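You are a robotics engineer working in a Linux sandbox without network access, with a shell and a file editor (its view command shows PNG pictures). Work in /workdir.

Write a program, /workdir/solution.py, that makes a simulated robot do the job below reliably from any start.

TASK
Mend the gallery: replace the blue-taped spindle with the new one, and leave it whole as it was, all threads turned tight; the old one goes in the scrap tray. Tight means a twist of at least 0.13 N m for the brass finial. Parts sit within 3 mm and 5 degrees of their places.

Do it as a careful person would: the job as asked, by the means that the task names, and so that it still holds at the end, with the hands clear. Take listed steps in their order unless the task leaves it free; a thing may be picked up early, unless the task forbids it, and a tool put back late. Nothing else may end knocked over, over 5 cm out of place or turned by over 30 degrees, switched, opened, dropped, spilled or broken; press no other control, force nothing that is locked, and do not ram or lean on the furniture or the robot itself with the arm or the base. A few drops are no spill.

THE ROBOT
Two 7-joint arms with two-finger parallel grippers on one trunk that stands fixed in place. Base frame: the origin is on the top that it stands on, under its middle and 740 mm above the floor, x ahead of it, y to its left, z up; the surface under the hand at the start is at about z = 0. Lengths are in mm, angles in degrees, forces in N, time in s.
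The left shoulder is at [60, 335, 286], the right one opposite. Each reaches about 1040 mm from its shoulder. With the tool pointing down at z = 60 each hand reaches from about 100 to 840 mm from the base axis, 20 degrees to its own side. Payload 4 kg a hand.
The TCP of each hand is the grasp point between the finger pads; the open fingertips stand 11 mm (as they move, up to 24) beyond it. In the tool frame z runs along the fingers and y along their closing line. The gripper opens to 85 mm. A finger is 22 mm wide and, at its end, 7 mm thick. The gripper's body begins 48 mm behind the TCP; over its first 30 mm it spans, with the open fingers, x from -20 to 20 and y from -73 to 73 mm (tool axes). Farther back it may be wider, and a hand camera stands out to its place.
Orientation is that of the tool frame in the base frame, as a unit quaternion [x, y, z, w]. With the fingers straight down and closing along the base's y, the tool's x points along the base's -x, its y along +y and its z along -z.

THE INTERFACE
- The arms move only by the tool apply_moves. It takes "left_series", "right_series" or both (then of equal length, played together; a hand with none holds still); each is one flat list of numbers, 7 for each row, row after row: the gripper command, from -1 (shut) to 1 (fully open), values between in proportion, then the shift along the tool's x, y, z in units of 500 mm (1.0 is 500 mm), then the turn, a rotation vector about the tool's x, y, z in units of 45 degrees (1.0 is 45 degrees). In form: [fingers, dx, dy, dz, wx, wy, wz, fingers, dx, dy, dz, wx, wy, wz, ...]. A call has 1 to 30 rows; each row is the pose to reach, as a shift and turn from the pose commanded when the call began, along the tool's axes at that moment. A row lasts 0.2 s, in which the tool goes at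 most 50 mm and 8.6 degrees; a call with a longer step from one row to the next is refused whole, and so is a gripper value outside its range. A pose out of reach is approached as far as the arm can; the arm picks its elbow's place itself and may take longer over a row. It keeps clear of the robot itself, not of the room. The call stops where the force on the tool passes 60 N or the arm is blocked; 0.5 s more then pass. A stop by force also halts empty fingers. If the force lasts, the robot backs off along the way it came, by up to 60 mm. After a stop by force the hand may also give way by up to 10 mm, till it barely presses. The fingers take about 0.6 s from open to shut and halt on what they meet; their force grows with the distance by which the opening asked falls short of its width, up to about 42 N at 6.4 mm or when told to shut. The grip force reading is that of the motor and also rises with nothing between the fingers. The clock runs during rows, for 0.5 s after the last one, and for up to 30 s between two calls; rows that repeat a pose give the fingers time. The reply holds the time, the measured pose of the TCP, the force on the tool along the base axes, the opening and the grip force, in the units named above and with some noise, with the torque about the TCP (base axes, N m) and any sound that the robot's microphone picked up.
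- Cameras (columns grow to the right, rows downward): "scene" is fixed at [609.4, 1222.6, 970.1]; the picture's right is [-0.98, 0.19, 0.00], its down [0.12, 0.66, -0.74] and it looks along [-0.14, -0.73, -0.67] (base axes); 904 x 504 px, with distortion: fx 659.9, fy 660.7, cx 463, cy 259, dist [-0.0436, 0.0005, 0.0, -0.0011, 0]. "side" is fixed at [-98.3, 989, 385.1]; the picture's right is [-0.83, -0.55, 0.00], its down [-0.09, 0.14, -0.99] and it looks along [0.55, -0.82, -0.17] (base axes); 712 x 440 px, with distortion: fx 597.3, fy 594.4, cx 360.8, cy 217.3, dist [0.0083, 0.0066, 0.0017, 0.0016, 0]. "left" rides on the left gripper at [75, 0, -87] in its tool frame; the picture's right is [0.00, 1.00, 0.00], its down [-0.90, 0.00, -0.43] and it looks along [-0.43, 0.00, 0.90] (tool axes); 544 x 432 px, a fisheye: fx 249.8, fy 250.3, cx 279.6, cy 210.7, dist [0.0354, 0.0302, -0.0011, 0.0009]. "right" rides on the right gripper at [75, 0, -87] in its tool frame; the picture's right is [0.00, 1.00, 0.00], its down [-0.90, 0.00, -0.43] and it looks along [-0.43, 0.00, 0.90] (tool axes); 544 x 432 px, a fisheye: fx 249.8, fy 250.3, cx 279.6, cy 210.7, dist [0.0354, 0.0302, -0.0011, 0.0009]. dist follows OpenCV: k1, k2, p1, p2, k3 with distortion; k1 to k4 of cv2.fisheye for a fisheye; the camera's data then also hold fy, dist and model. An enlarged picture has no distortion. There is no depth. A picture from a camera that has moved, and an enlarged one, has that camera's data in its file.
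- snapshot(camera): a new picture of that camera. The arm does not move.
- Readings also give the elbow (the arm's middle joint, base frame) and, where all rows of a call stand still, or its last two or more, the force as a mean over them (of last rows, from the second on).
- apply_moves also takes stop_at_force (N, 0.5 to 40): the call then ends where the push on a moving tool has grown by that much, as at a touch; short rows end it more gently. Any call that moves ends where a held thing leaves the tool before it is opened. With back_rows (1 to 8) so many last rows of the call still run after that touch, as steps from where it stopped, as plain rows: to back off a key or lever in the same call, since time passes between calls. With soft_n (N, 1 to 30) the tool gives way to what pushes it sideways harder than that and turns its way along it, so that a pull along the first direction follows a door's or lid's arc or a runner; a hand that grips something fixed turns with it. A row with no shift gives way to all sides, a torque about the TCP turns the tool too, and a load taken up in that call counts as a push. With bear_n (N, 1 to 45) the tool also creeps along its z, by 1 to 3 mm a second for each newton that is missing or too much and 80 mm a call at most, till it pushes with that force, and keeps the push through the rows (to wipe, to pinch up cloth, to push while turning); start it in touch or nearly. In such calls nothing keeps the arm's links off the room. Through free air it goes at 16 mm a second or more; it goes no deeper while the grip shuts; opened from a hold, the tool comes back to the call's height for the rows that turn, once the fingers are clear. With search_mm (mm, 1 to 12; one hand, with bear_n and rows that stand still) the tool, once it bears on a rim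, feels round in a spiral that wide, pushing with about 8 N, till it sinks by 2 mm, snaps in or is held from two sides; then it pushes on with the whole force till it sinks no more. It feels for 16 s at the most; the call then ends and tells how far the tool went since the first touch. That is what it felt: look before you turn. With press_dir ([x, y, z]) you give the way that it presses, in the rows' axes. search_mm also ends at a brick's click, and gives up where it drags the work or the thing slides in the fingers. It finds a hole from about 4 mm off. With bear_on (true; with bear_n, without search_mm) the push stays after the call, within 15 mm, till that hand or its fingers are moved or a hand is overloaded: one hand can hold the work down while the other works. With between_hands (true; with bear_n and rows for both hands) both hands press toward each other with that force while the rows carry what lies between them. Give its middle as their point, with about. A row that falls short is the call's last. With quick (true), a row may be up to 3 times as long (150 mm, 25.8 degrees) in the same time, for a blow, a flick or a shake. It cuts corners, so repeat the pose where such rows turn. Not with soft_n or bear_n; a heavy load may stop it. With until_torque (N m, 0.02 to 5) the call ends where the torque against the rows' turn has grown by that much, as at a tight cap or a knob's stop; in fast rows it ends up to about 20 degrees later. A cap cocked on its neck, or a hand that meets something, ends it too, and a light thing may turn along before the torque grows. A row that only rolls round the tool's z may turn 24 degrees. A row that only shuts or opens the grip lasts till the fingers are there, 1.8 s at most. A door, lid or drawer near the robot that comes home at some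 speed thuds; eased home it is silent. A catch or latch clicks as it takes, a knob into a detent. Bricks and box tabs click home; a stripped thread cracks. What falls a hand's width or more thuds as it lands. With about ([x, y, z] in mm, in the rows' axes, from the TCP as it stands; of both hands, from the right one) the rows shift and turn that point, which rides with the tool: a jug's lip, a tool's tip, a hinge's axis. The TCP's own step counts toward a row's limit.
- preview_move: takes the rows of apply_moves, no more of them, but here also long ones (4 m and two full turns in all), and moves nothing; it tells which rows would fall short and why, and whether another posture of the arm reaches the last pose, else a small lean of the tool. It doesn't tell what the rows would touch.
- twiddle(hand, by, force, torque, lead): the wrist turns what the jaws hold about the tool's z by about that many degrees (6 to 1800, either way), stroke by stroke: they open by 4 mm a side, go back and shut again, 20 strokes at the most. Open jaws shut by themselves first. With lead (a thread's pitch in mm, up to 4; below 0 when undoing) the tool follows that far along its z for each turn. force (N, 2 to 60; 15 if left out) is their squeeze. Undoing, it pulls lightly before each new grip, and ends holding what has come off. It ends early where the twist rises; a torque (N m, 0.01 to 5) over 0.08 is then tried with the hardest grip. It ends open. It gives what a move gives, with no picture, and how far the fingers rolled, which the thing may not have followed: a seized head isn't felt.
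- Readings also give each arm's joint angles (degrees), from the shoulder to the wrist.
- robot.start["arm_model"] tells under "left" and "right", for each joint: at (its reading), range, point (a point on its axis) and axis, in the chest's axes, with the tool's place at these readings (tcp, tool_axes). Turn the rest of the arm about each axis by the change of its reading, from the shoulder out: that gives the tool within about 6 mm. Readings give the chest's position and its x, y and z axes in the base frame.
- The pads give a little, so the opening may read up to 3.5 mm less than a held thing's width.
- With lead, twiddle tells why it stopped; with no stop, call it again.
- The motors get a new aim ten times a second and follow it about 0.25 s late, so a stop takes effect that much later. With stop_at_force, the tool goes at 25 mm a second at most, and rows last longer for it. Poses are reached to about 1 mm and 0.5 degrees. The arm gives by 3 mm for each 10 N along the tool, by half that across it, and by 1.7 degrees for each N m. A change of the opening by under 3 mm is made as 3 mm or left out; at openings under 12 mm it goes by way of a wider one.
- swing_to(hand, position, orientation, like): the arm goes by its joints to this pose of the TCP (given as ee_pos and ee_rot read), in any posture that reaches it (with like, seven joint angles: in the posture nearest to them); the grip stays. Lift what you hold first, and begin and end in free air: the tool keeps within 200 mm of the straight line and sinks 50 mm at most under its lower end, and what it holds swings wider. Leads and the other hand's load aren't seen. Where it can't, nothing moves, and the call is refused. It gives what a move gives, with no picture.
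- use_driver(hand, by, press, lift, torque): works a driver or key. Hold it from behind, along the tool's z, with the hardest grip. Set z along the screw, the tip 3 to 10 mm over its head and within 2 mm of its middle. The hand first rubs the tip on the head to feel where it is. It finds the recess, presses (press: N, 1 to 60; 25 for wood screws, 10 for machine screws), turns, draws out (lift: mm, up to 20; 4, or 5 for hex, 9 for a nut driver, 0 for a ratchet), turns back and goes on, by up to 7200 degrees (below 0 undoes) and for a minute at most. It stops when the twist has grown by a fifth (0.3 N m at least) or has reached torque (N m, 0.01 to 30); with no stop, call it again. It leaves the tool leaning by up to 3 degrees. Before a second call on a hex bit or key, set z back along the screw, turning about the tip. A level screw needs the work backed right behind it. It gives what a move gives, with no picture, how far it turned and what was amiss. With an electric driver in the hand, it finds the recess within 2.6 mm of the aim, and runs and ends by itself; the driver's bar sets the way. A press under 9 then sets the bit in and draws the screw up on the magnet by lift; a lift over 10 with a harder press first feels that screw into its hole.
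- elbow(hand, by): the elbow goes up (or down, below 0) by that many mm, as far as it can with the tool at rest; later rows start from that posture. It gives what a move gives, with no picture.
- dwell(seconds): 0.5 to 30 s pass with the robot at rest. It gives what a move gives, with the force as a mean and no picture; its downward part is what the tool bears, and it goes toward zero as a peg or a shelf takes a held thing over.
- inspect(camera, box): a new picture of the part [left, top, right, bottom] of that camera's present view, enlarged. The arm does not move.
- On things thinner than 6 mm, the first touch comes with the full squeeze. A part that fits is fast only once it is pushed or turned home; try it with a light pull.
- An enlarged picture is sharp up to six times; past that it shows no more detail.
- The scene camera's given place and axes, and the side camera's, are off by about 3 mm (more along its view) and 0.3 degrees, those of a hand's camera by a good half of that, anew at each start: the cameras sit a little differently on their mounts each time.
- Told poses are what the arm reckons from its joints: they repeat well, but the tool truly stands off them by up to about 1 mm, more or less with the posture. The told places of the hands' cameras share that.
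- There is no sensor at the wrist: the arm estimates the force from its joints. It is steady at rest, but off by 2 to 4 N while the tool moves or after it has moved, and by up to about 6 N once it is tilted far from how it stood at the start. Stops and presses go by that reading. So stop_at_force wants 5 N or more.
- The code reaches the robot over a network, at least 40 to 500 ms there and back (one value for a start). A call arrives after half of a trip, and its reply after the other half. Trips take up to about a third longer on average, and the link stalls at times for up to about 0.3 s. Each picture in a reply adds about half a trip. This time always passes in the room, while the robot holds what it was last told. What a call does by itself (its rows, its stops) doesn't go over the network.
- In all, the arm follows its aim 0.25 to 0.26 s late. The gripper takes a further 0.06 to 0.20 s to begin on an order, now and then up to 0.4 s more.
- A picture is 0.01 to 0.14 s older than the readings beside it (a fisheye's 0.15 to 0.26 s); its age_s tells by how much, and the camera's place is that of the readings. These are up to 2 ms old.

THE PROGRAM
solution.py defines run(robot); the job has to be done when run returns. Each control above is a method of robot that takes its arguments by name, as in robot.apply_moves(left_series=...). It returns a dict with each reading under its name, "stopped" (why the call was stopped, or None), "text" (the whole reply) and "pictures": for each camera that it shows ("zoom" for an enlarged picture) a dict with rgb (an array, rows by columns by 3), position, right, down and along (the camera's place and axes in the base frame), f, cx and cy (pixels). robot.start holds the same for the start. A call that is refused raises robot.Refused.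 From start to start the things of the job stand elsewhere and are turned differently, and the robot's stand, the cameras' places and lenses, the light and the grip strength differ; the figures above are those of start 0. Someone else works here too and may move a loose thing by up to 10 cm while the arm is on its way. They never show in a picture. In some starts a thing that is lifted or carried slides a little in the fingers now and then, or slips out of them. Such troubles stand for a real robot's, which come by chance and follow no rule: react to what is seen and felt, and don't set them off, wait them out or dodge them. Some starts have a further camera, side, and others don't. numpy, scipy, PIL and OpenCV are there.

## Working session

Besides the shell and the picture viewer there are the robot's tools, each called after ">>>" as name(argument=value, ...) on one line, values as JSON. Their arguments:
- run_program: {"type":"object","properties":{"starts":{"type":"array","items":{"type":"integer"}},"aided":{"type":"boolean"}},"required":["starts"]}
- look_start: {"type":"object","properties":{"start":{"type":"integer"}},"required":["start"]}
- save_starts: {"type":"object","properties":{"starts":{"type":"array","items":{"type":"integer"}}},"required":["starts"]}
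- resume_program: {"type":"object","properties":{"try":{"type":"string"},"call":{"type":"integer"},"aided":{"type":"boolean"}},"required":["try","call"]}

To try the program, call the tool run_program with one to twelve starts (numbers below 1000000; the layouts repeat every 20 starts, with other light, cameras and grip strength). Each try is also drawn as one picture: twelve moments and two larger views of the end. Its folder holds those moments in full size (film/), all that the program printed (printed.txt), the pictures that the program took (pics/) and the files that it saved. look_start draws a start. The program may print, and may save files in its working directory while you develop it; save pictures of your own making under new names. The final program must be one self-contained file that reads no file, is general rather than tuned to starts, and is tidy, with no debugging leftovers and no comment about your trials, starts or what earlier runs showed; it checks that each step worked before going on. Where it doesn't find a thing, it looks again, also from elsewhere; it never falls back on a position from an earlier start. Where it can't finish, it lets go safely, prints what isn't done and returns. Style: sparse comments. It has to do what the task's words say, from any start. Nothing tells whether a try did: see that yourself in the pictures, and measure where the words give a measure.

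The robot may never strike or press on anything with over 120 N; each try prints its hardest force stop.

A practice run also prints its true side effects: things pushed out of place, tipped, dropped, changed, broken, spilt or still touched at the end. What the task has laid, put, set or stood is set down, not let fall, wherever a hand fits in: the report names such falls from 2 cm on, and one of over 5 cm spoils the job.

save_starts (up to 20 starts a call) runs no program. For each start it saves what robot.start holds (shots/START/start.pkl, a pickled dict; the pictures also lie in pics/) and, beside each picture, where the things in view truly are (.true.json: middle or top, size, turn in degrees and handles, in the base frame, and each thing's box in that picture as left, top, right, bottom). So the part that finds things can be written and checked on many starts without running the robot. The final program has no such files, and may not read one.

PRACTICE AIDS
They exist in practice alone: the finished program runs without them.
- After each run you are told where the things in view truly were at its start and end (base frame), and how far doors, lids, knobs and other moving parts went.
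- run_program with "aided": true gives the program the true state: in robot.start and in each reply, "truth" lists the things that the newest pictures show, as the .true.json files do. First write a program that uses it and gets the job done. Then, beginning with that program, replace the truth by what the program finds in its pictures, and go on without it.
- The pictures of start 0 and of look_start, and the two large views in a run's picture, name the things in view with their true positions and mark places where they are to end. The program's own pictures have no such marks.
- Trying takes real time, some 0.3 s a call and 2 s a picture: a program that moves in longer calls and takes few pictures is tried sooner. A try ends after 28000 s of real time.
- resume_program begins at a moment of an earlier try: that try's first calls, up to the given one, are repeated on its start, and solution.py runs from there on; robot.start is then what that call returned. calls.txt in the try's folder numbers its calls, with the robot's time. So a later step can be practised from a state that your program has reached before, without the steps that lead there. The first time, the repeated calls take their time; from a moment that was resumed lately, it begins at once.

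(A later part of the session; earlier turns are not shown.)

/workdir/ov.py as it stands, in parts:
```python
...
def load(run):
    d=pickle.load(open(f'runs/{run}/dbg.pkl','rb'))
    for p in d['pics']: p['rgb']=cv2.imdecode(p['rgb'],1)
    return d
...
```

```bash
cd /workdir && for s in 23; do grep -v PIC runs/019_start$s/dbg.txt | cut -c1-220 | head -70; done
```

```text
#1 3.3 make_room [ 340.1 -300.   399.3] e [ 0.1  0.  -0.7] yaw 134.8 [-0.1  0. ] F [0.2, -0.4, -0.8] Mz -0.09 w 85.2 0.1 j4 94.2 
#2 5.7 find_gallery/look_from [379.  362.1 349.3] e [-1.  12.1 -0.7] yaw 118.3 [-0.1 -0.1] F [0.1, 2.6, 0.0] Mz 0.16 w 85.2 0.1 j4 98.5  left hand out of reach, approached as far as the arm can: row 9 (row 9: joint 6, 7 
  FIT 0 find_gallery/gallery_in FINIAL [464.07 287.26 135.  ] d [ 0.48 -0.03  0.  ] rot [0. 0. 0.] share 1.00
  FIT 1 find_gallery/gallery_in FINIAL [237.85 287.32 135.  ] d [ 0.29 -0.25  0.  ] rot [0. 0. 0.] share 1.00
#4 6.9 find_taped_slot/look_from [378.5 360.7 348.3] e [  7.6 183.4 108.3] yaw 117.9 [ 0.2 -0.4] F [-0.5, 3.6, -0.2] Mz 0.04 w 85.2 0.1 j4 98.9  left hand out of reach, approached as far as the arm can: row 1 (row 1: joi
#6 8.0 calibrate/look_from [378.4 359.8 351.9] e [  7.5 142.5  61.9] yaw 117.9 [ 0.  -0.4] F [-0.8, 3.7, -0.4] Mz 0.18 w 85.2 0.1 j4 98.3  left hand out of reach, approached as far as the arm can: row 1 (row 1: joint 6, 
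#8 11.2 calibrate/look_from [411.7 298.2 352.3] e [40.7 10.9 62.3] yaw -151.8 [ 0.3 -0.1] F [0.7, 2.4, 0.1] Mz 0.24 w 85.2 0.0 j4 93.9 
#10 14.5 calibrate/look_from [444.3 236.8 352.9] e [  73.3 -120.5   62.9] yaw -61.8 [ 0.4 -0.2] F [-0.9, 2.0, 0.3] Mz 0.03 w 85.2 0.0 j4 87.1 
#12 16.8 calibrate [330.9 254.8 276.7] e [-132.1  -32.5   61.7] yaw -16.8 [ 0.3 -0.2] F [0.5, 2.4, -1.1] Mz 0.12 w 85.2 0.1 j4 115.5 
#14 20.1 calibrate [330.3 254.8 276.8] e [-132.7  -32.5   61.8] yaw -106.8 [ 0.3 -0. ] F [-0.3, 2.7, 1.3] Mz 0.27 w 85.2 0.1 j4 115.3 
#16 23.5 calibrate [330.4 254.3 276.6] e [-132.6  -33.    61.6] yaw 175.6 [ 0.3 -0.2] F [0.7, 3.1, 0.3] Mz 0.24 w 85.2 0.1 j4 114.8  left hand out of reach, approached as far as the arm can: row 10 (row 10: joint 7 at it
#18 24.6 calibrate [330.4 254.3 276.5] e [-132.6  -33.    61.5] yaw 174.7 [ 0.2 -0.2] F [0.6, 2.7, -0.1] Mz 0.28 w 85.2 0.0 j4 114.8  left hand out of reach, approached as far as the arm can: row 1 (row 1: joint 1, 7 at 
  FIT 2 calibrate FINIAL [237.61 286.87 135.  ] d [-0.24 -0.44  0.  ] rot [0. 0. 0.] share 1.00
  FIT 3 calibrate FINIAL [464.16 286.48 135.  ] d [0.06 0.36 0.  ] rot [0. 0. 0.] share 1.00
  FIT 4 calibrate FINIAL [239.77 290.26 135.  ] d [ 0.8  -0.16  0.  ] rot [0. 0. 0.] share 0.92
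  FIT 5 calibrate FINIAL [465.29 289.6  135.  ] d [0.24 0.25 0.  ] rot [0. 0. 0.] share 0.98
  FIT 6 calibrate FINIAL [247.06 282.24 135.  ] d [-1.    1.43  0.  ] rot [0. 0. 0.] share 0.48
  FIT 7 calibrate FINIAL [462.87 292.86 135.  ] d [-0.1   0.37  0.  ] rot [0. 0. 0.] share 1.00
  FIT 8 calibrate FINIAL [462.47 291.22 135.  ] d [ 0.17 -0.04  0.  ] rot [0. 0. 0.] share 0.92
  FIT 9 calibrate FINIAL [465.39 292.44 135.  ] d [-0.24 -0.16  0.  ] rot [0. 0. 0.] share 0.66
  FIT 10 calibrate FINIAL [467.5  290.02 135.  ] d [-0.13  0.09  0.  ] rot [0. 0. 0.] share 0.75
  FIT 11 calibrate FINIAL [468.48 290.09 135.  ] d [0.18 0.16 0.  ] rot [0. 0. 0.] share 0.66
  FIT 12 calibrate FINIAL [238.74 290.58 135.  ] d [-0.09  0.25  0.  ] rot [0. 0. 0.] share 1.00
  FIT 13 calibrate FINIAL [462.97 289.49 135.  ] d [ 0.21 -0.17  0.  ] rot [0. 0. 0.] share 1.00
  FIT 14 calibrate FINIAL [238.9  290.34 135.  ] d [0.07 0.01 0.  ] rot [0. 0. 0.] share 0.89
  FIT 15 calibrate FINIAL [462.25 289.07 135.  ] d [ 0.52 -0.59  0.  ] rot [0. 0. 0.] share 0.93
  FIT 16 calibrate FINIAL [239.58 290.34 135.  ] d [3.34 1.31 0.  ] rot [0. 0. 0.] share 0.36
  FIT 17 calibrate FINIAL [462.64 289.29 135.  ] d [-0.13 -0.37  0.  ] rot [0. 0. 0.] share 0.93
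  FIT 18 calibrate FINIAL [462.63 289.59 135.  ] d [-0.14 -0.07  0.  ] rot [0. 0. 0.] share 0.88
  FIT 19 calibrate FINIAL [462.31 289.79 135.  ] d [-0.06  0.13  0.  ] rot [0. 0. 0.] share 0.69
  FIT 20 calibrate FINIAL [463.93 289.98 135.  ] d [ 0.01 -0.07  0.  ] rot [0. 0. 0.] share 0.95
  FIT 21 calibrate FINIAL [463.76 289.89 135.  ] d [0.04 0.04 0.  ] rot [0. 0. 0.] share 0.95
  FIT 22 choose_spot/spare_in SPINDLE [566.49 257.55  14.  ] d [ 0.49 -0.45  0.  ] rot [0. 0. 0.] share 0.91
#20 32.7 move/unscrew/measure_on_post [331.7 255.5 278.4] e [-131.   -33.7   61.4] yaw 39.8 [ 0.2 -0.4] F [0.5, 0.8, 1.0] Mz 0.08 w 37.6 0.0 j4 115.2 
#22 38.1 move/unscrew/measure_on_post [331.7 255.1 278.3] e [-131.   -34.1   61.3] yaw -140.1 [ 0.1 -0.7] F [-0.8, -0.2, 0.2] Mz 0.14 w 37.6 0.1 j4 114.9 
  FIT 23 move/unscrew/measure_on_post FINIAL [463.43 287.92 134.17] d [ 0.78 -1.31 -0.83] rot [0. 0. 0.] share 0.33
#24 39.7 move/back_off/release/grip [331.7 255.2 278.2] e [-131.   -34.    61.2] yaw -140.1 [ 0.1 -0.7] F [-0.7, -0.2, 0.2] Mz 0.14 w 49.6 0.1 j4 114.9 
#25 40.9 move/back_off [331.6 255.5 301.7] e [-131.1  -33.7   61.7] yaw -140.1 [ 0.1 -0.7] F [-0.3, 2.0, -0.9] Mz -0.04 w 49.6 0.0 j4 111.5 
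#26 46.2 move/unscrew/measure_on_post [331.9 255.1 278.5] e [-130.8  -34.1   61.5] yaw 39.6 [ 0.4 -0.4] F [1.0, 1.0, 0.4] Mz 0.1 w 37.6 0.1 j4 115.3 
#28 51.7 move/unscrew/measure_on_post [331.9 255.3 278.4] e [-130.8  -33.9   61.4] yaw -140.1 [ 0.3 -0.8] F [0.5, 1.0, 0.9] Mz 0.12 w 37.6 0.1 j4 115.0 
  FIT 24 move/unscrew/measure_on_post FINIAL [463.7  288.17 133.93] d [ 1.04 -1.07 -1.07] rot [0. 0. 0.] share 0.32
#30 53.1 move/back_off/release/grip [331.9 255.3 278.3] e [-130.8  -33.9   61.3] yaw -140.1 [ 0.3 -0.6] F [0.5, 1.1, 1.0] Mz 0.12 w 49.6 0.1 j4 115.0 
#31 54.3 move/back_off [332.1 255.7 301.9] e [-130.6  -33.5   61.9] yaw -140.1 [ 0.3 -0.6] F [1.3, 1.6, -1.5] Mz 0.01 w 49.6 0.0 j4 111.5 
#32 59.5 move/unscrew/measure_on_post [331.9 255.6 278.6] e [-130.8  -33.6   61.6] yaw 39.8 [ 0.1 -0.7] F [0.2, 2.0, 0.0] Mz 0.13 w 37.6 0.1 j4 115.3 
#34 65.0 move/unscrew/measure_on_post [332.4 255.6 277.8] e [-130.3  -33.6   60.8] yaw -140.3 [ 0.2 -0.6] F [-0.4, 2.0, -0.3] Mz 0.18 w 37.6 0.0 j4 115.0 
  FIT 25 move/unscrew/measure_on_post FINIAL [463.55 288.22 134.29] d [ 0.9  -1.02 -0.71] rot [0. 0. 0.] share 0.33
#36 66.3 move/back_off/release/grip [332.4 255.6 277.8] e [-130.3  -33.6   60.8] yaw -140.2 [ 0.2 -0.6] F [-0.5, 2.0, -0.3] Mz 0.18 w 49.6 0.0 j4 115.0 
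#37 67.6 move/back_off [331.8 255.8 301.6] e [-130.9  -33.4   61.6] yaw -140.2 [ 0.2 -0.6] F [0.5, 0.7, -1.7] Mz -0.02 w 49.6 0.0 j4 111.6 
#38 72.8 move/unscrew/measure_on_post [332.4 255.7 278.7] e [-130.3  -33.5   61.7] yaw 39.6 [ 0.2 -0.4] F [0.1, 3.0, 1.3] Mz 0.19 w 37.6 0.2 j4 115.1 
#40 78.2 move/unscrew/measure_on_post [332.1 255.1 278.5] e [-130.6  -34.1   61.5] yaw -140.6 [ 0.3 -0.6] F [0.5, 1.9, 0.0] Mz 0.15 w 37.6 0.2 j4 115.1 
  FIT 26 move/unscrew/measure_on_post FINIAL [463.92 287.89 132.6 ] d [ 1.27 -1.35 -2.4 ] rot [0. 0. 0.] share 0.40
#42 79.6 move/back_off/release/grip [332.1 255.2 278.5] e [-130.6  -34.    61.5] yaw -140.5 [ 0.3 -0.6] F [0.5, 1.9, 0.1] Mz 0.15 w 49.6 0.1 j4 115.1 
#43 80.9 move/back_off [331.3 255.8 301.6] e [-131.4  -33.4   61.6] yaw -140.5 [ 0.3 -0.6] F [0.0, 2.4, -1.0] Mz -0.14 w 49.6 0.1 j4 111.8 
#44 86.1 move/unscrew/measure_on_post [332.2 256.2 278.5] e [-130.5  -33.    61.5] yaw 39.9 [ 0.2 -0.3] F [1.5, -0.1, -0.6] Mz 0.14 w 37.6 0.1 j4 115.2 
#46 91.5 move/unscrew/measure_on_post [332.3 255.5 278.7] e [-130.4  -33.7   61.7] yaw -140.5 [ 0.4 -0.6] F [0.2, 2.6, -0.2] Mz -0.01 w 37.6 0.1 j4 115.2 
  FIT 27 move/unscrew/measure_on_post FINIAL [463.05 288.06 134.56] d [ 0.4  -1.18 -0.44] rot [0. 0. 0.] share 0.37
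#48 93.1 move/back_off/release/grip [332.2 255.5 278.6] e [-130.5  -33.7   61.6] yaw -140.4 [ 0.4 -0.6] F [0.2, 2.6, -0.2] Mz -0.01 w 49.6 0.0 j4 115.2 
#49 94.3 move/back_off [331.3 255.5 301.9] e [-131.4  -33.7   61.9] yaw -140.4 [ 0.4 -0.6] F [2.1, 2.0, -0.4] Mz 0.16 w 49.6 0.1 j4 111.8 
Traceback (most recent call last):
  File "solution.py", line 1041, in run
    try: _run(spy)
         ~~~~^^^^^
  File "solution.py", line 1003, in run
    Job(robot).mend()
    ~~~~~~~~~~~~~~~^^
  File "solution.py", line 992, in mend
    self.move(self.unscrew, self.park_finial, name)
    ~~~~~~~~~^^^^^^^^^^^^^^^^^^^^^^^^^^^^^^^^^^^^^^
  File "solution.py", line 972, in move
    fetch(*args)
```

```bash
cd /workdir && python3 -c "
import pickle,glob
for s in range(20):
    d=pickle.load(open(f'shots/{s}/start.pkl','rb'))
    print(s,d['left_ee_pos'],d['left_ee_rot'],d['left_joint angles'],d['right_ee_pos'],d['right_joint angles'], d['chest position'])
print(d['arm_model']['left'])
"; head -c 1500 runs/019_start23/calls.txt
```

```text
0 [412.6, 472.1, 395.2] [0.0, 1.0, 0.001, 0.0] [-1.1, 9.0, 25.8, 81.1, -3.9, 90.7, -153.4] [376.5, 5.3, 332.3] [47.6, 20.6, 1.7, 76.3, -0.6, 83.0, 133.9] [-0.0, -0.1, 285.9]
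1 [369.8, 534.5, 364.0] [0.002, 1.0, 0.001, 0.001] [-9.7, 7.9, 28.2, 88.2, -3.7, 84.7, -141.8] [372.4, 54.2, 295.2] [50.5, 26.4, -0.4, 74.2, 0.1, 79.5, 129.1] [-0.1, 0.2, 285.9]
2 [351.2, 523.0, 375.9] [0.002, 1.0, 0.0, 0.0] [-14.8, 4.5, 21.0, 89.3, -1.6, 86.5, -144.0] [375.0, 25.8, 319.2] [48.5, 23.0, 0.3, 75.2, -0.1, 81.9, 131.8] [-0.0, 0.0, 285.9]
3 [370.5, 489.0, 359.8] [0.0, 1.0, 0.0, 0.0] [1.8, 4.7, 32.3, 92.4, -2.5, 83.5, -149.3] [373.8, 41.2, 295.9] [50.7, 24.9, 1.9, 76.4, -0.9, 78.6, 131.1] [-0.1, 0.3, 285.8]
4 [422.9, 462.6, 402.3] [0.0, 1.0, 0.002, 0.0] [-3.7, 9.7, 20.7, 78.7, -3.3, 92.1, -156.0] [371.6, 60.5, 296.1] [51.4, 26.8, 0.3, 73.4, -0.1, 79.8, 128.8] [0.0, 0.1, 285.9]
5 [360.8, 406.5, 333.5] [0.0, 1.0, 0.0, 0.0] [-130.4, -37.3, -67.2, 99.9, -34.2, 95.4, -115.5] [371.9, 56.7, 361.3] [52.9, 25.6, 3.4, 63.4, -1.5, 91.0, 130.2] [-0.1, -0.2, 285.9]
6 [367.1, 511.0, 364.6] [0.0, 1.0, 0.0, 0.0] [-5.6, 5.8, 28.5, 90.3, -2.8, 84.6, -145.7] [456.8, 54.3, 363.1] [38.3, 35.7, -13.8, 47.2, 8.1, 97.8, 131.5] [-0.1, 0.0, 285.8]
7 [394.1, 487.6, 336.1] [0.0, 1.0, 0.0, 0.0] [5.5, 8.7, 36.7, 93.1, -5.3, 79.9, -148.2] [375.3, 26.3, 295.8] [50.0, 23.5, 2.6, 78.6, -1.1, 77.9, 132.6] [-0.1, -0.2, 285.8]
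8 [373.7, 503.7, 323.0] [0.001, 1.0, 0.001, 0.0] [0.2, 7.3, 33.8, 96.8, -4.1, 77.1, -145.6] [374.3, 37.4, 337.8] [52.0, 23.7, 4.5, 70.6, -1.9, 85.7, 132.2] [0.1, -0.0, 285.9]
9 [394.9, 563.0, 352.5] [0.0, 1.0, 0.0, 0.0] [-15.9, 13.4, 25.1, 83.7, -5.6, 84.2, -139.1] [375.2, 22.3, 335.2] [48.2, 22.3, 0.4, 73.2, -0.2, 84.5, 132.2] [-0.1, 0.1, 285.8]
10 [417.0, 453.4, 381.5] [-0.001, 1.0, -0.001, 0.002] [4.8, 8.7, 29.2, 84.3, -4.3, 88.0, -155.8] [371.8, 55.1, 357.7] [52.6, 25.4, 3.2, 64.3, -1.4, 90.3, 130.3] [0.1, -0.0, 285.7]
11 [416.1, 468.9, 400.0] [0.0, 1.0, 0.0, 0.0] [15.7, 10.8, 47.1, 80.4, -7.9, 92.2, -149.4] [375.2, 25.2, 320.1] [48.5, 22.9, 0.5, 75.1, -0.2, 82.0, 131.9] [0.0, -0.0, 285.8]
12 [422.4, 462.3, 344.6] [0.0, 1.0, 0.0, 0.001] [7.1, 10.7, 33.8, 89.2, -6.0, 81.8, -152.9] [373.7, 47.4, 295.8] [51.7, 25.5, 2.5, 75.5, -1.0, 78.9, 130.7] [0.1, -0.2, 285.7]
13 [363.6, 470.0, 404.7] [0.0, 1.0, 0.0, 0.0] [-4.4, 2.3, 21.8, 86.4, -0.8, 91.5, -153.8] [371.3, 59.0, 295.7] [51.0, 26.7, -0.2, 73.6, 0.1, 79.7, 128.8] [0.2, 0.1, 285.9]
14 [433.6, 452.6, 367.5] [0.0, 1.0, 0.0, 0.0] [4.9, 11.3, 29.5, 83.9, -5.6, 86.3, -155.5] [374.7, 36.9, 343.8] [49.0, 23.7, -0.4, 69.6, 0.1, 86.7, 130.6] [0.0, 0.0, 285.8]
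15 [433.8, 452.8, 338.0] [0.0, 1.0, 0.0, 0.0] [1.0, 11.5, 24.3, 88.6, -4.8, 80.9, -156.4] [370.2, 67.8, 410.6] [52.1, 27.7, 0.4, 50.9, -0.2, 101.3, 128.1] [-0.0, 0.1, 285.9]
16 [372.1, 526.1, 325.8] [0.0, 1.0, 0.0, 0.0] [-3.3, 8.8, 34.3, 94.8, -5.1, 78.0, -141.6] [369.6, 71.9, 381.4] [53.2, 27.5, 1.7, 56.7, -0.8, 95.8, 128.3] [-0.0, -0.1, 285.8]
17 [425.7, 474.9, 359.7] [0.0, 1.0, 0.0, 0.0] [6.2, 11.8, 35.7, 85.4, -6.9, 85.1, -150.5] [451.5, 85.6, 322.5] [48.9, 37.6, 5.5, 50.1, -3.4, 92.5, 135.4] [-0.1, 0.1, 285.9]
18 [439.1, 523.9, 370.6] [0.0, 1.0, 0.0, 0.0] [-3.5, 16.4, 33.6, 77.6, -9.0, 88.7, -143.8] [376.9, 0.8, 353.4] [46.6, 20.0, 0.8, 73.3, -0.3, 86.7, 134.1] [-0.0, -0.1, 285.8]
19 [344.7, 480.1, 367.8] [0.001, 1.0, 0.0, 0.001] [-18.1, 0.8, 10.2, 94.5, -0.1, 84.6, -151.6] [370.2, 67.0, 387.1] [53.7, 27.0, 3.6, 56.5, -1.6, 96.6, 129.3] [0.1, -0.1, 285.7]
{'at': [-18.08, 0.84, 10.24, 94.51, -0.15, 84.57, -151.6], 'range': [[-175.0, 175.0], [-126.0, 126.0], [-175.0, 175.0], [2.0, 145.0], [-175.0, 175.0], [-117.0, 117.0], [-175.0, 175.0]], 'point': [[60.0, 330.0, -128.3], [58.3, 335.1, 0.0], [59.3, 342.1, 210.4], [65.3, 337.5, 420.7], [251.0, 430.4, 401.3], [343.9, 480.3, 391.4], [344.2, 480.2, 224.0]], 'axis': [[0.0, 0.0, -1.0], [-0.3104, 0.9506, 0.0], [0.014, 0.0046, 0.9999], [-0.4744, 0.8803, 0.0026], [0.8764, 0.4725, -0.0931], [-0.4746, 0.8802, 0.0], [0.0014, 0.0008, -1.0]], 'slides': [False, False, False, False, False, False, False], 'tcp': [344.4, 480.3, 81.9], 'tool_axes': [[-1.0, 0.0011, -0.0014], [0.0011, 1.0, 0.0008], [0.0014, 0.0008, -1.0]]}
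1 3.3 s apply_moves
2 5.7 s apply_moves
3 5.8 s snapshot
4 6.9 s apply_moves
5 7.0 s snapshot
6 8.0 s apply_moves
7 8.1 s snapshot
8 11.2 s apply_moves
9 11.3 s snapshot
10 14.5 s apply_moves
11 14.6 s snapshot
12 16.8 s apply_moves
13 16.9 s inspect
14 20.1 s apply_moves
15 20.2 s inspect
16 23.5 s apply_moves
17 23.6 s inspect
18 24.6 s apply_moves
19 24.8 s inspect
20 32.7 s apply_moves
21 32.8 s inspect
22 38.1 s apply_moves
23 38.3 s inspect
24 39.7 s apply_moves
25 40.9 s apply_moves
26 46.2 s apply_moves
27 46.4 s inspect
28 51.7 s apply_moves
29 51.8 s inspect
30 53.1 s apply_moves
31 54.3 s apply_moves
32 59.5 s apply_moves
33 59.7 s inspect
34 65.0 s apply_moves
35 65.1 s inspect
36 66.3 s apply_moves
37 67.6 s apply_moves
38 72.8 s apply_moves
39 72.9 s inspect
40 78.2 s apply_moves
41 78.4 s inspect
42 79.6 s apply_moves
43 80.9 s apply_moves
44 86.1 s apply_moves
45 86.2 s inspect
46 91.5 s apply_moves
47 91.7 s inspect
48 93.1 s apply_moves
49 94.3 s apply_moves
```

```bash
cd /workdir && grep -v "PIC\|FIT" runs/019_start25/dbg.txt | cut -c1-330 | sed -n 40,62p; grep "PIC" runs/019_start25/dbg.txt | cut -c1-60 | tail -6; sed -n 80,92p runs/019_start25/calls.txt | cut -c1-300
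```

```text
#56 169.7 move/unscrew/measure_on_post [187.7 289.6 217.2] e [ 0.1 -0.2  0.2] yaw 90.0 [0.3 0.2] F [-1.7, 0.9, -1.2] Mz -0.05 w 38.4 0.1 j4 139.1 
#58 175.3 move/unscrew/measure_on_post [187.8 289.6 216.8] e [ 0.2 -0.2 -0.2] yaw -90.1 [0. 0.] F [-1.6, 0.8, -2.2] Mz -0.16 w 38.4 0.2 j4 139.9 
#60 177.7 move/unscrew/reach_in [188.1 289.5 212.8] e [0.1 0.6 0.1] yaw -105.1 [0. 0.] F [-1.7, 1.1, -2.4] Mz -0.03 w 38.4 0.0 j4 140.4 
#61 179.9 move/unscrew/reach_in [188.3 289.5 180.5] e [ 0.3  0.6 -0.2] yaw -105.0 [0.1 0.1] F [-1.3, 1.6, -0.9] Mz 0.0 w 38.4 0.0 j4 145.1 
#62 181.0 move/unscrew/reach_in/settle [188.4 289.3 180.8] e [0.4 0.4 0.1] yaw -105.0 [0. 0.] F [-1.4, 1.5, -1.0] Mz 0.0 w 38.4 0.1 j4 145.1 
#63 185.2 move/unscrew/turn_finial/stroke [188.3 288.8 181.6] e [ 0.3 -0.1  0.6] yaw 90.6 [0. 0.] F [-1.4, 0.6, -0.4] Mz 0.0 w 26.0 37.8 j4 143.5 
#64 192.6 move/unscrew/turn_finial/stroke [188.4 288.5 182.1] e [ 0.4 -0.4  0.6] yaw 90.8 [0.2 0. ] F [-2.6, 0.3, -1.6] Mz 0.04 w 25.6 22.3 j4 143.4 
#65 199.8 move/unscrew/turn_finial/stroke [187.9 288.9 182.7] e [-0.1 -0.   0.6] yaw 90.8 [ 0.2 -0.1] F [-2.8, 0.4, -0.8] Mz -0.05 w 25.6 22.6 j4 143.5 
#66 207.0 move/unscrew/turn_finial/stroke [187.9 289.  183.2] e [-0.1  0.1  0.6] yaw 90.6 [0.2 0. ] F [-2.1, 2.7, -0.6] Mz -0.15 w 25.6 22.7 j4 143.4 
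#67 214.0 move/unscrew/turn_finial/stroke [187.9 288.7 183.6] e [-0.1 -0.2  0.5] yaw 90.5 [-0.   0.2] F [-1.8, 1.4, -1.6] Mz -0.05 w 26.0 21.8 j4 143.2 
#68 221.5 move/unscrew/turn_finial/stroke [187.9 288.8 184. ] e [-0.1 -0.1  0.3] yaw 90.5 [-0.2  0.2] F [-1.5, 1.2, -1.3] Mz -0.03 w 26.0 22.3 j4 143.1 
#69 228.7 move/unscrew/turn_finial/stroke [188.1 289.6 184.5] e [0.1 0.7 0.3] yaw 90.6 [-0.1  0.1] F [-0.9, 1.8, -2.1] Mz -0.13 w 26.0 22.4 j4 143.1 
#70 236.2 move/unscrew/turn_finial/stroke [188.  289.1 185.2] e [0.  0.2 0.4] yaw 91.0 [-0.   0.2] F [-1.4, -0.1, -2.8] Mz -0.05 w 26.0 22.3 j4 143.0 
#71 243.5 move/unscrew/turn_finial/stroke [187.6 289.2 185.2] e [-0.4  0.3 -0.1] yaw 90.8 [-0.   0.2] F [-2.6, 0.4, -1.1] Mz -0.06 w 26.0 21.6 j4 143.0 
#72 250.8 move/unscrew/turn_finial/stroke [188.3 289.7 186. ] e [0.3 0.8 0.1] yaw 91.0 [-0.2  0.1] F [-3.4, -0.4, -1.6] Mz -0.1 w 25.6 22.4 j4 142.7 
#73 258.1 move/unscrew/turn_finial/stroke [188.1 289.2 186.3] e [ 0.1  0.3 -0.1] yaw 90.6 [-0.1  0.1] F [-2.0, 3.0, 0.4] Mz -0.06 w 25.6 22.5 j4 142.8 
#74 259.2 move/unscrew/let_go/release/grip [187.9 288.8 186.2] e [-0.1 -0.1 -0.2] yaw 90.6 [-0.   0.2] F [-1.5, 2.4, 0.4] Mz -0.03 w 38.0 0.0 j4 142.8 
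#75 260.7 move/unscrew/let_go [188.2 289.4 231.4] e [ 0.2  0.5 -0. ] yaw 90.6 [-0.   0.2] F [-1.5, -0.3, -2.7] Mz -0.08 w 38.0 0.0 j4 135.8 
#76 261.8 move/unscrew/measure_on_post [188.1 289.4 216.8] e [ 0.1  0.5 -0.2] yaw 90.2 [-0.1  0.1] F [-1.3, 0.5, 0.5] Mz -0.01 w 38.0 0.0 j4 138.1 
#78 268.1 move/unscrew/measure_on_post [188.3 289.5 216.6] e [ 0.3  0.6 -0.4] yaw -90.2 [-0.1 -0.2] F [-1.7, 1.3, -1.8] Mz -0.14 w 38.0 0.1 j4 138.4 
#80 269.8 move/unscrew/reach_in [188.1 289.3 218. ] e [ 0.3  0.2 -0.3] yaw -105.0 [-0.  -0.2] F [-1.0, -0.2, -1.0] Mz -0.19 w 38.0 0.0 j4 138.3 
#81 271.9 move/unscrew/reach_in [188.  289.3 185.9] e [ 0.2  0.2 -0.4] yaw -105.0 [-0.2 -0.1] F [-0.5, -0.9, -0.6] Mz -0.03 w 38.0 0.1 j4 143.2 
#82 272.9 move/unscrew/reach_in/settle [188.2 289.4 186. ] e [ 0.4  0.3 -0.3] yaw -105.0 [-0.  -0.2] F [-0.5, -1.0, -0.4] Mz -0.03 w 38.0 0.0 j4 143.2 
#59 PIC 16 inspect move/unscrew/measure_on_post/zoom ('spind
#77 PIC 17 inspect move/unscrew/measure_on_post/zoom ('spind
#79 PIC 18 inspect move/unscrew/measure_on_post/zoom ('spind
#89 PIC 19 snapshot look_from/look ('spindle', [366.0, 290.0
#91 PIC 20 snapshot look_from/look ('spindle', [366.0, 290.0
#93 PIC 21 snapshot look_from/look ('spindle', [366.0, 290.0
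80 269.8 s apply_moves
81 271.9 s apply_moves
82 272.9 s apply_moves
83 277.3 s apply_moves
84 278.2 s apply_moves
85 279.7 s apply_moves
86 284.7 s apply_moves
87 286.0 s apply_moves
88 290.3 s apply_moves
89 290.5 s snapshot
90 295.9 s apply_moves
91 296.1 s snapshot
92 299.4 s apply_moves
```

```bash
cd /workdir && grep -E "^#8[3-7] " runs/019_start25/dbg.txt | cut -c1-400; grep -E "^#(89|91|93) PIC" runs/019_start25/dbg.txt | grep -o "('brass fin'[^)]*)"; cat runs/019_start25/printed.txt; ls runs/019_start25 runs/019_start25/film; grep -c . runs/019_start25/calls.txt
```

```text
#83 277.3 move/unscrew/turn_finial/stroke [188.4 288.8 186.2] e [ 0.6 -0.3 -0.4] yaw 105.3 [ 0.1 -0.1] F [-1.0, 0.1, -0.8] Mz -0.04 w 25.6 37.5 j4 142.9 
#84 278.2 move/unscrew/take/take/grip [188.2 288.6 186. ] e [ 0.4 -0.5 -0.6] yaw 105.2 [0.1 0.1] F [-0.9, -0.4, -1.0] Mz -0.07 w 25.6 38.2 j4 143.0 
#85 279.7 move/unscrew [187.6 289.4 198. ] e [-0.2  0.3 -0.6] yaw 105.2 [0.1 0.1] F [-0.5, -0.3, -3.4] Mz -0.11 w 25.6 37.5 j4 141.2 
#86 284.7 move/park_finial/free_spot/look_from [297.2 205.1 289.8] e [0. 0. 0.] yaw -45.3 [-0.2  0.1] F [-2.3, 0.1, -1.6] Mz -0.13 w 0.0 30.4 j4 112.0 stopped in row 22 (left hand): the held thing left the tool; the commanded pose is now the measured one
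#87 286.0  [297.1 205.2 330. ] e [-0.1  0.1  0. ] yaw -45.2 [-0.1  0. ] F [-1.1, 1.0, -2.6] Mz -0.15 w 0.0 30.8 j4 105.9 
('brass fin', [335.0, 189.0, 20.0], -143.0, 0)
('brass fin', [292.0, 213.0, 20.0], -118.0, 0)
('brass fin', [335.0, 189.0, 20.0], -143.0, 0)
('brass fin', [292.0, 213.0, 20.0], -118.0, 0)
('brass fin', [335.0, 189.0, 20.0], -143.0, 0)
('brass fin', [292.0, 213.0, 20.0], -118.0, 0)
EXC Lost('a part slipped out of the fingers') ['move', 'park_finial', 'free_spot', 'look_from', 'travel', 'go', '_play', 'play']
runs/019_start25:
calls.txt
dbg.pkl
dbg.txt
film
film.png
pics
printed.txt
solution.py

runs/019_start25/film:
00_0s.png
01_18s.png
02_30s.png
03_53s.png
04_77s.png
05_104s.png
06_121s.png
07_152s.png
08_185s.png
09_229s.png
10_258s.png
11_300s.png
93
```

View /workdir/runs/019_start25/film.png

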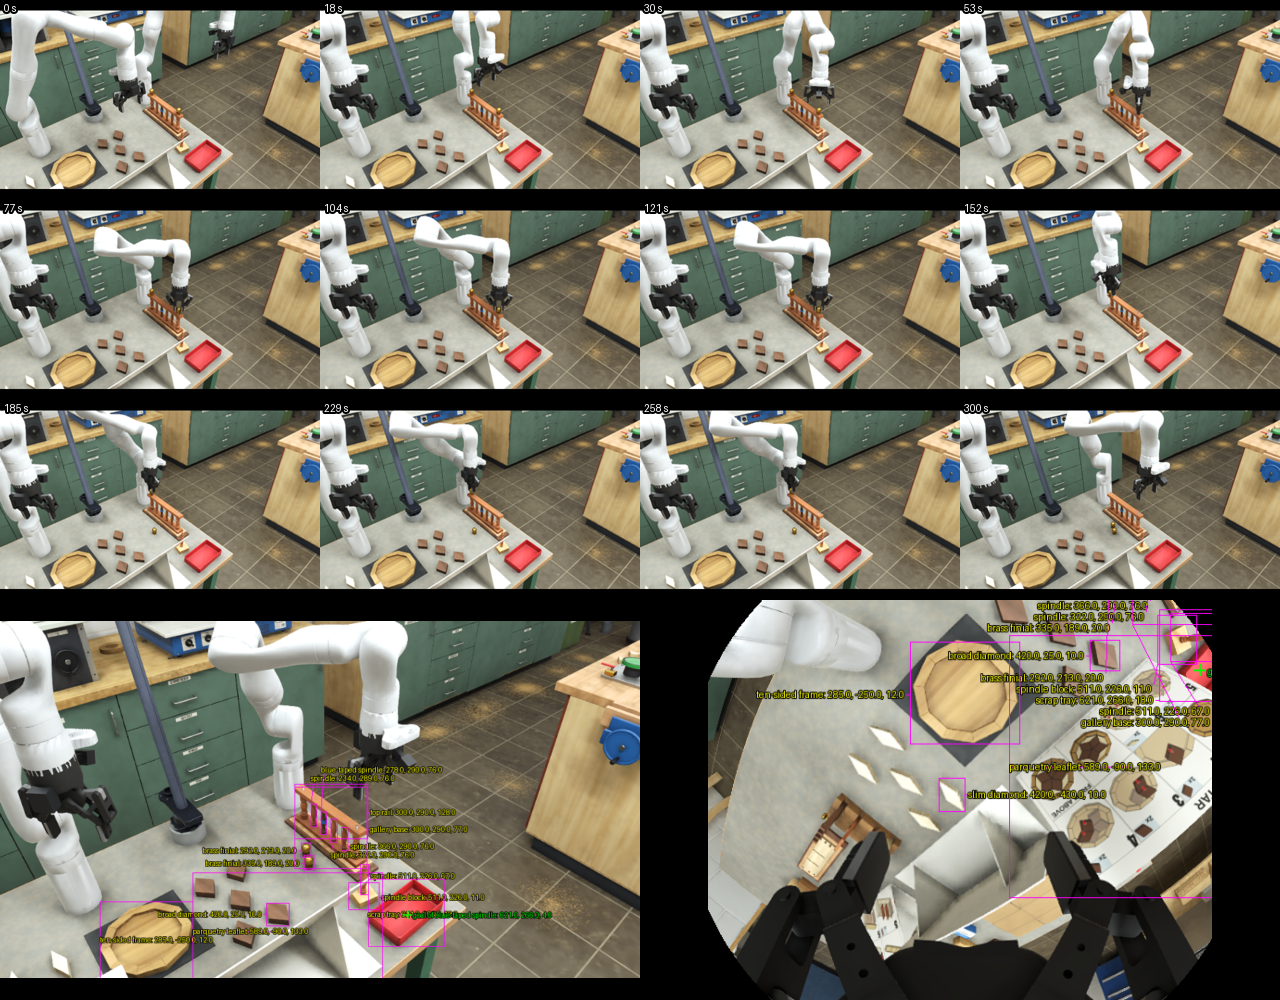

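```bash
cd /workdir && grep -v "PIC" runs/019_start27/dbg.txt | cut -c1-230 | sed -n '32,85p'
```

```text
  FIT 21 calibrate FINIAL [412.8  389.37 135.  ] d [ 1.24 -0.65  0.  ] rot [0. 0. 0.] share 0.79
  FIT 22 calibrate FINIAL [412.21 390.31 135.  ] d [-0. -0.  0.] rot [0. 0. 0.] share 0.97
  FIT 23 calibrate FINIAL [412.67 390.39 135.  ] d [-0.03 -0.02  0.  ] rot [0. 0. 0.] share 0.93
  FIT 24 calibrate FINIAL [412.37 389.75 135.  ] d [-0.04  0.01  0.  ] rot [0. 0. 0.] share 0.86
  FIT 25 calibrate FINIAL [411.9  389.66 135.  ] d [0.08 0.03 0.  ] rot [0. 0. 0.] share 0.98
  FIT 26 choose_spot/spare_in SPINDLE [438.77 304.22  14.  ] d [0.77 0.22 0.  ] rot [0. 0. 0.] share 0.70
#20 39.1 move/unscrew/measure_on_post [411.9 390.4 216.5] e [-0.5  0.4 -0.5] yaw 89.9 [ 0.2 -0. ] F [0.0, 0.3, 0.2] Mz 0.0 w 37.6 0.0 j4 110.5 
#22 44.4 move/unscrew/measure_on_post [411.8 389.5 216.7] e [-0.6 -0.5 -0.3] yaw -90.2 [ 0.2 -0.1] F [-0.1, 0.4, 0.4] Mz -0.04 w 37.6 0.0 j4 109.6 
  FIT 27 move/unscrew/measure_on_post FINIAL [412.33 389.77 135.32] d [-0.09 -0.22  0.32] rot [0. 0. 0.] share 0.97
#24 46.6 move/unscrew/reach_in [412.1 389.8 207.6] e [-0.2  0.   0.3] yaw -135.1 [0.1 0. ] F [0.7, 0.1, 0.9] Mz 0.01 w 37.6 0.1 j4 110.4 
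#25 48.5 move/unscrew/reach_in [412.1 390.1 175.7] e [-0.2  0.3  0.4] yaw -135.0 [ 0.  -0.1] F [-0.4, -1.0, 1.9] Mz 0.12 w 37.6 0.0 j4 113.6 
#26 49.5 move/unscrew/reach_in/settle [412.1 390.  175.6] e [-0.2  0.2  0.3] yaw -135.0 [0.1 0. ] F [-0.4, -1.1, 1.9] Mz 0.12 w 37.6 0.1 j4 113.6 
#27 55.0 move/unscrew/turn_finial/stroke [411.8 389.5 176.1] e [-0.5 -0.3  0.5] yaw 134.1 [0.2 0.1] F [-2.5, -0.6, 2.0] Mz -0.3 w 25.6 31.6 j4 116.1 
#28 64.1 move/unscrew/turn_finial/stroke [412.1 389.6 176.3] e [-0.2 -0.2 -0.1] yaw 133.6 [0.3 0.1] F [0.1, -0.5, 0.0] Mz 0.07 w 25.6 18.6 j4 116.2 
#29 73.1 move/unscrew/turn_finial/stroke [412.1 389.9 177.1] e [-0.2  0.1 -0. ] yaw 133.6 [0.2 0.1] F [-0.3, -0.5, -0.3] Mz -0.14 w 25.6 18.8 j4 116.0 
#30 82.0 move/unscrew/turn_finial/stroke [412.2 389.8 178.2] e [-0.1  0.   0.3] yaw 133.8 [0.3 0. ] F [-0.5, 0.0, 3.4] Mz -0.16 w 25.6 19.3 j4 115.9 
#31 91.2 move/unscrew/turn_finial/stroke [412.4 389.7 178.7] e [ 0.1 -0.1  0.1] yaw 133.8 [0.  0.1] F [-0.9, -0.5, 0.2] Mz 0.04 w 25.6 18.7 j4 115.7 
#32 100.0 move/unscrew/turn_finial/stroke [412.3 390.  179.6] e [-0.   0.2  0.2] yaw 134.2 [0.2 0.1] F [-1.3, -0.1, 1.8] Mz -0.06 w 26.0 18.6 j4 115.7 
#33 109.3 move/unscrew/turn_finial/stroke [412.4 389.9 179.9] e [ 0.1  0.1 -0.2] yaw 133.8 [0.3 0. ] F [-0.2, 0.5, 0.1] Mz -0.1 w 26.0 18.9 j4 115.7 
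#34 118.2 move/unscrew/turn_finial/stroke [412.2 389.6 181. ] e [-0.1 -0.2  0.2] yaw 133.8 [ 0.2 -0.1] F [-3.4, -1.3, 3.2] Mz -0.13 w 25.6 18.6 j4 115.6 
#35 119.2 move/unscrew/let_go/release/grip [411.9 389.5 180. ] e [-0.4 -0.3 -0.8] yaw 133.8 [0.3 0. ] F [-0.9, 0.1, 0.1] Mz -0.07 w 37.6 0.1 j4 115.8 
#36 120.6 move/unscrew/let_go [411.9 389.9 225.3] e [-0.4  0.1 -0.5] yaw 133.8 [0.3 0. ] F [0.6, 0.9, -1.5] Mz -0.26 w 37.6 0.0 j4 111.0 
#37 122.6 move/unscrew/measure_on_post [412.1 389.9 216.4] e [-0.2  0.1 -0.6] yaw 90.2 [-0.1 -0.1] F [-0.1, -0.6, 0.0] Mz 0.03 w 37.6 0.0 j4 111.7 
#39 127.9 move/unscrew/measure_on_post [412.2 389.5 216.8] e [-0.1 -0.3 -0.2] yaw -90.2 [0.1 0.1] F [-1.0, -0.1, 0.6] Mz -0.14 w 37.6 0.0 j4 111.2 
  FIT 28 move/unscrew/measure_on_post FINIAL [411.94 389.03 140.87] d [-0.39 -0.74 -0.45] rot [0. 0. 0.] share 0.91
#41 130.1 move/unscrew/reach_in [411.6 389.  212. ] e [-0.3 -0.  -0.9] yaw -135.0 [0.2 0.2] F [0.0, -0.8, -0.4] Mz -0.14 w 37.6 0.2 j4 111.7 
#42 132.0 move/unscrew/reach_in [411.6 389.1 180.4] e [-0.3  0.1 -0.5] yaw -134.9 [0.2 0.2] F [0.0, 0.1, -0.6] Mz -0.07 w 37.6 0.1 j4 114.9 
#43 133.0 move/unscrew/reach_in/settle [411.6 389.1 180.4] e [-0.3  0.1 -0.5] yaw -135.0 [0.3 0.2] F [-0.1, 0.1, -0.7] Mz -0.07 w 37.6 0.0 j4 115.0 
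#44 137.0 move/unscrew/turn_finial/stroke [411.5 389.2 180.6] e [-0.4  0.2 -0.6] yaw 18.1 [-0.   0.1] F [-0.3, 0.2, -0.3] Mz -0.03 w 25.6 32.1 j4 115.6 
#45 138.0 move/unscrew/let_go/release/grip [411.6 389.2 180.7] e [-0.3  0.2 -0.5] yaw 18.2 [-0.   0.1] F [-0.4, 0.5, -0.5] Mz -0.06 w 38.4 0.1 j4 115.6 
#46 139.4 move/unscrew/let_go [411.4 389.2 225.9] e [-0.5  0.2 -0.3] yaw 18.2 [0.1 0.1] F [-0.7, 0.4, -0.8] Mz -0.15 w 38.4 0.1 j4 110.8 
#47 141.9 move/unscrew/measure_on_post [411.4 388.9 216.7] e [-0.5 -0.1 -0.3] yaw 90.0 [0.2 0. ] F [0.2, 0.2, 0.7] Mz 0.03 w 38.4 0.1 j4 111.9 
#49 147.2 move/unscrew/measure_on_post [411.8 389.4 216.4] e [-0.1  0.4 -0.6] yaw -90.0 [0.1 0.1] F [0.7, -0.6, -0.3] Mz 0.02 w 38.4 0.0 j4 111.7 
  FIT 29 move/unscrew/measure_on_post FINIAL [412.32 389.54 140.57] d [ 0.37  0.51 -0.75] rot [0. 0. 0.] share 0.94
#51 149.4 move/unscrew/reach_in [412.4 389.3 211.7] e [ 0.1 -0.2 -0.9] yaw -135.2 [0.1 0. ] F [-0.7, -0.4, -0.2] Mz 0.04 w 38.4 0.1 j4 111.9 
#52 151.4 move/unscrew/reach_in [412.  389.8 180.4] e [-0.3  0.3 -0.2] yaw -135.1 [0.1 0. ] F [-0.1, 0.2, -0.2] Mz -0.04 w 38.4 0.1 j4 115.1 
#53 152.4 move/unscrew/reach_in/settle [411.9 389.8 180.2] e [-0.4  0.3 -0.4] yaw -135.1 [ 0.1 -0.1] F [0.0, 0.2, -0.1] Mz -0.04 w 38.4 0.1 j4 115.1 
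#54 157.9 move/unscrew/turn_finial/stroke [412.4 389.6 180.3] e [ 0.1  0.1 -0.6] yaw 125.4 [0.1 0.1] F [1.2, -0.5, -0.2] Mz -0.04 w 25.6 31.6 j4 115.4 
#55 158.9 move/unscrew/let_go/release/grip [412.5 389.6 180.4] e [ 0.2  0.1 -0.5] yaw 125.4 [0.1 0.1] F [1.0, 0.0, -0.2] Mz -0.06 w 38.4 0.1 j4 115.4 
#56 160.2 move/unscrew/let_go [412.  389.5 226. ] e [-0.3 -0.   0.1] yaw 125.4 [0.1 0.1] F [0.2, -0.7, -0.7] Mz -0.17 w 38.4 0.1 j4 110.7 
#57 162.0 move/unscrew/measure_on_post [412.7 389.5 216.6] e [ 0.4 -0.  -0.4] yaw 90.0 [0.1 0.2] F [-1.1, -0.2, 0.5] Mz 0.01 w 38.4 0.0 j4 111.8 
#59 167.3 move/unscrew/measure_on_post [412.4 389.5 216.5] e [ 0.1 -0.  -0.5] yaw -90.2 [0.1 0.1] F [1.1, 1.1, -0.2] Mz 0.01 w 38.4 0.1 j4 111.5 
  FIT 30 move/unscrew/measure_on_post FINIAL [412.27 389.61 140.7 ] d [-0.05  0.07 -0.62] rot [0. 0. 0.] share 0.74
#61 169.5 move/unscrew/reach_in [412.4 389.8 212.4] e [ 0.1  0.2 -0.3] yaw -135.1 [-0.   0.1] F [0.0, 0.1, -0.2] Mz -0.12 w 38.4 0.0 j4 111.7 
#62 171.5 move/unscrew/reach_in [412.1 389.8 179.9] e [-0.2  0.2 -0.8] yaw -135.0 [-0.   0.1] F [0.8, 0.1, 0.2] Mz 0.17 w 38.4 0.0 j4 115.0 
#63 172.5 move/unscrew/reach_in/settle [412.1 389.7 180.3] e [-0.2  0.1 -0.4] yaw -135.0 [0.1 0. ] F [0.7, -0.1, 0.2] Mz 0.16 w 38.4 0.0 j4 115.0 
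#64 177.3 move/unscrew/turn_finial/stroke [412.3 389.5 180.3] e [ 0.  -0.1 -0.7] yaw 76.8 [0.  0.2] F [-0.9, -0.6, 1.0] Mz -0.08 w 25.6 32.5 j4 115.4 
#65 178.3 move/unscrew/let_go/release/grip [412.3 389.6 180.3] e [ 0.  -0.  -0.7] yaw 76.4 [0.  0.2] F [-0.5, 0.0, 0.4] Mz -0.11 w 38.4 0.1 j4 115.4 
#66 179.7 move/unscrew/let_go [412.4 389.5 225.7] e [ 0.1 -0.1 -0.3] yaw 76.4 [0.  0.2] F [-0.8, 0.3, -1.4] Mz -0.23 w 38.4 0.2 j4 110.6 
#67 180.6 move/back_off/release/grip [412.4 389.6 225.6] e [ 0.1 -0.  -0.4] yaw 76.4 [0.  0.2] F [-0.8, 0.4, -1.4] Mz -0.22 w 50.4 0.0 j4 110.7 
#68 181.6 move/back_off [412.2 390.2 239.7] e [-0.1  0.6 -0.3] yaw 76.4 [0.  0.2] F [-1.0, 0.5, -1.4] Mz -0.2 w 50.4 0.0 j4 109.0 
#69 182.8 move/unscrew/measure_on_post [412.5 390.  216.3] e [ 0.1  0.  -0.7] yaw 89.8 [0.  0.2] F [-0.7, -0.3, 1.0] Mz 0.05 w 38.4 0.1 j4 111.6 
#71 188.1 move/unscrew/measure_on_post [412.6 390.2 216.7] e [ 0.2  0.2 -0.3] yaw -90.2 [ 0.1 -0.2] F [-1.4, 0.1, -0.9] Mz -0.13 w 38.4 0.1 j4 111.5 
  FIT 31 move/unscrew/measure_on_post FINIAL [412.85 385.1  134.35] d [ 0.42 -4.88 -0.65] rot [0. 0. 0.] share 0.30
```

```bash
cd /workdir && grep -v "PIC" runs/019_start29/dbg.txt | grep -n "" | cut -c1-330 | sed -n '72,92p'
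```

```text
72:#62 180.3 move/back_off/release/grip [196.6 331.4 192.4] e [ 8.7 -7.9 -0.3] yaw -117.9 [-2.1  0.2] F [-1.1, -0.7, -0.2] Mz -0.09 w 50.3 0.0 j4 141.9 
73:#63 181.8 move/back_off [196.5 331.6 239.7] e [ 8.6 -7.7 -0.3] yaw -117.9 [-2.1  0.2] F [0.9, 0.3, -0.6] Mz -0.15 w 50.3 0.1 j4 134.6 
74:#64 187.4 move/unscrew/measure_on_post [196.5 332.2 216.4] e [ 9.1 -8.1 -0.6] yaw 77.1 [0.3 0.1] F [-0.9, 0.0, -1.6] Mz -0.09 w 38.2 0.1 j4 138.4 
75:#66 192.9 move/unscrew/measure_on_post [196.  332.4 216.7] e [ 8.6 -7.9 -0.3] yaw -102.8 [ 0.1 -0.2] F [-0.6, -0.4, -0.8] Mz -0.13 w 38.2 0.1 j4 139.3 
76:  FIT 28 move/unscrew/measure_on_post FINIAL [186.82 339.11 135.08] d [-0.58 -1.15  0.08] rot [0. 0. 0.] share 0.96
77:#68 194.7 move/unscrew/reach_in [197.2 331.3 211.4] e [ 8.4 -7.9 -0.6] yaw -117.7 [-2.1  0.1] F [-0.8, 0.6, 0.3] Mz -0.16 w 38.2 0.0 j4 139.0 
78:#69 196.7 move/unscrew/reach_in [196.1 331.6 192.7] e [ 8.  -7.5 -0.3] yaw -117.6 [-2.3  0.2] F [-1.5, -0.6, 0.7] Mz -0.16 w 38.2 0.6 j4 141.9 stopped in row 6 (left hand): the force on the tool changed by as much as was asked; the commanded pose now lies on the row's line, as far along as th
79:#70 197.9 move/back_off/release/grip [197.3 331.2 192.8] e [ 9.2 -7.9 -0.2] yaw -118.2 [-2.2  0.1] F [-1.3, -0.1, -1.6] Mz -0.18 w 50.3 0.1 j4 141.8 
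80:#71 199.4 move/back_off [196.9 331.5 239.9] e [ 8.8 -7.6 -0.1] yaw -118.2 [-2.1  0.2] F [0.8, 0.4, -0.5] Mz -0.12 w 50.3 0.0 j4 134.5 
81:#72 205.1 move/unscrew/measure_on_post [196.8 332.6 216.9] e [ 9.4 -7.7 -0.1] yaw 76.9 [ 0.1 -0.1] F [-3.4, 1.7, 0.8] Mz -0.12 w 38.2 0.1 j4 138.2 
82:#74 210.6 move/unscrew/measure_on_post [196.5 332.6 216.8] e [ 9.1 -7.7 -0.2] yaw -102.8 [ 0.1 -0.1] F [-0.6, 0.4, -0.6] Mz -0.12 w 38.2 0.1 j4 139.2 
83:  FIT 29 move/unscrew/measure_on_post FINIAL [186.8  339.27 134.95] d [-0.6  -0.99 -0.05] rot [0. 0. 0.] share 0.97
84:#76 212.4 move/unscrew/reach_in [197.6 331.4 211.5] e [ 8.8 -7.9 -0.4] yaw -118.0 [-2.   0.4] F [-2.1, 0.4, 0.8] Mz -0.12 w 38.2 0.0 j4 138.9 
85:#77 214.3 move/unscrew/reach_in [196.5 332.  192.4] e [ 8.4 -7.3 -0.3] yaw -117.9 [-2.2  0.5] F [-1.9, 1.3, 3.1] Mz -0.12 w 38.6 0.5 j4 141.9 stopped in row 6 (left hand): the force on the tool changed by as much as was asked; the commanded pose now lies on the row's line, as far along as th
86:#78 215.4 move/back_off/release/grip [197.4 331.5 192.3] e [ 9.3 -7.8 -0.4] yaw -117.9 [-2.2  0.5] F [-1.4, 1.5, 1.3] Mz -0.1 w 50.7 0.0 j4 141.8 
87:#79 216.8 move/back_off [196.9 331.6 239.9] e [ 8.8 -7.7 -0.1] yaw -118.0 [-2.1  0.5] F [-1.6, 0.4, -0.6] Mz -0.2 w 50.7 0.0 j4 134.5 
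88:#80 222.5 move/unscrew/measure_on_post [196.4 332.5 216.2] e [ 9.  -7.8 -0.8] yaw 77.2 [0. 0.] F [-1.0, 0.4, 2.2] Mz -0.02 w 37.4 0.0 j4 138.4 
89:#82 228.0 move/unscrew/measure_on_post [196.7 332.3 216.6] e [ 9.3 -8.  -0.4] yaw -102.9 [-0.1 -0.1] F [-1.7, 1.5, 0.1] Mz 0.0 w 37.4 0.0 j4 139.1 
90:  FIT 30 move/unscrew/measure_on_post FINIAL [186.83 339.23 135.13] d [-0.57 -1.04  0.13] rot [0. 0. 0.] share 0.97
91:#84 229.8 move/unscrew/reach_in [197.6 331.9 211.6] e [ 8.8 -7.4 -0.5] yaw -117.7 [-2.1  0.1] F [-0.2, 1.6, -0.5] Mz -0.02 w 37.4 0.1 j4 138.9 
92:#85 231.8 move/unscrew/reach_in [196.1 331.6 192.9] e [ 8.  -7.7 -0.3] yaw -117.7 [-2.3  0.2] F [-0.9, -0.1, 4.0] Mz -0.01 w 37.8 0.5 j4 141.9 stopped in row 6 (left hand): the force on the tool changed by as much as was asked; the commanded pose now lies on the row's line, as far along as th
```

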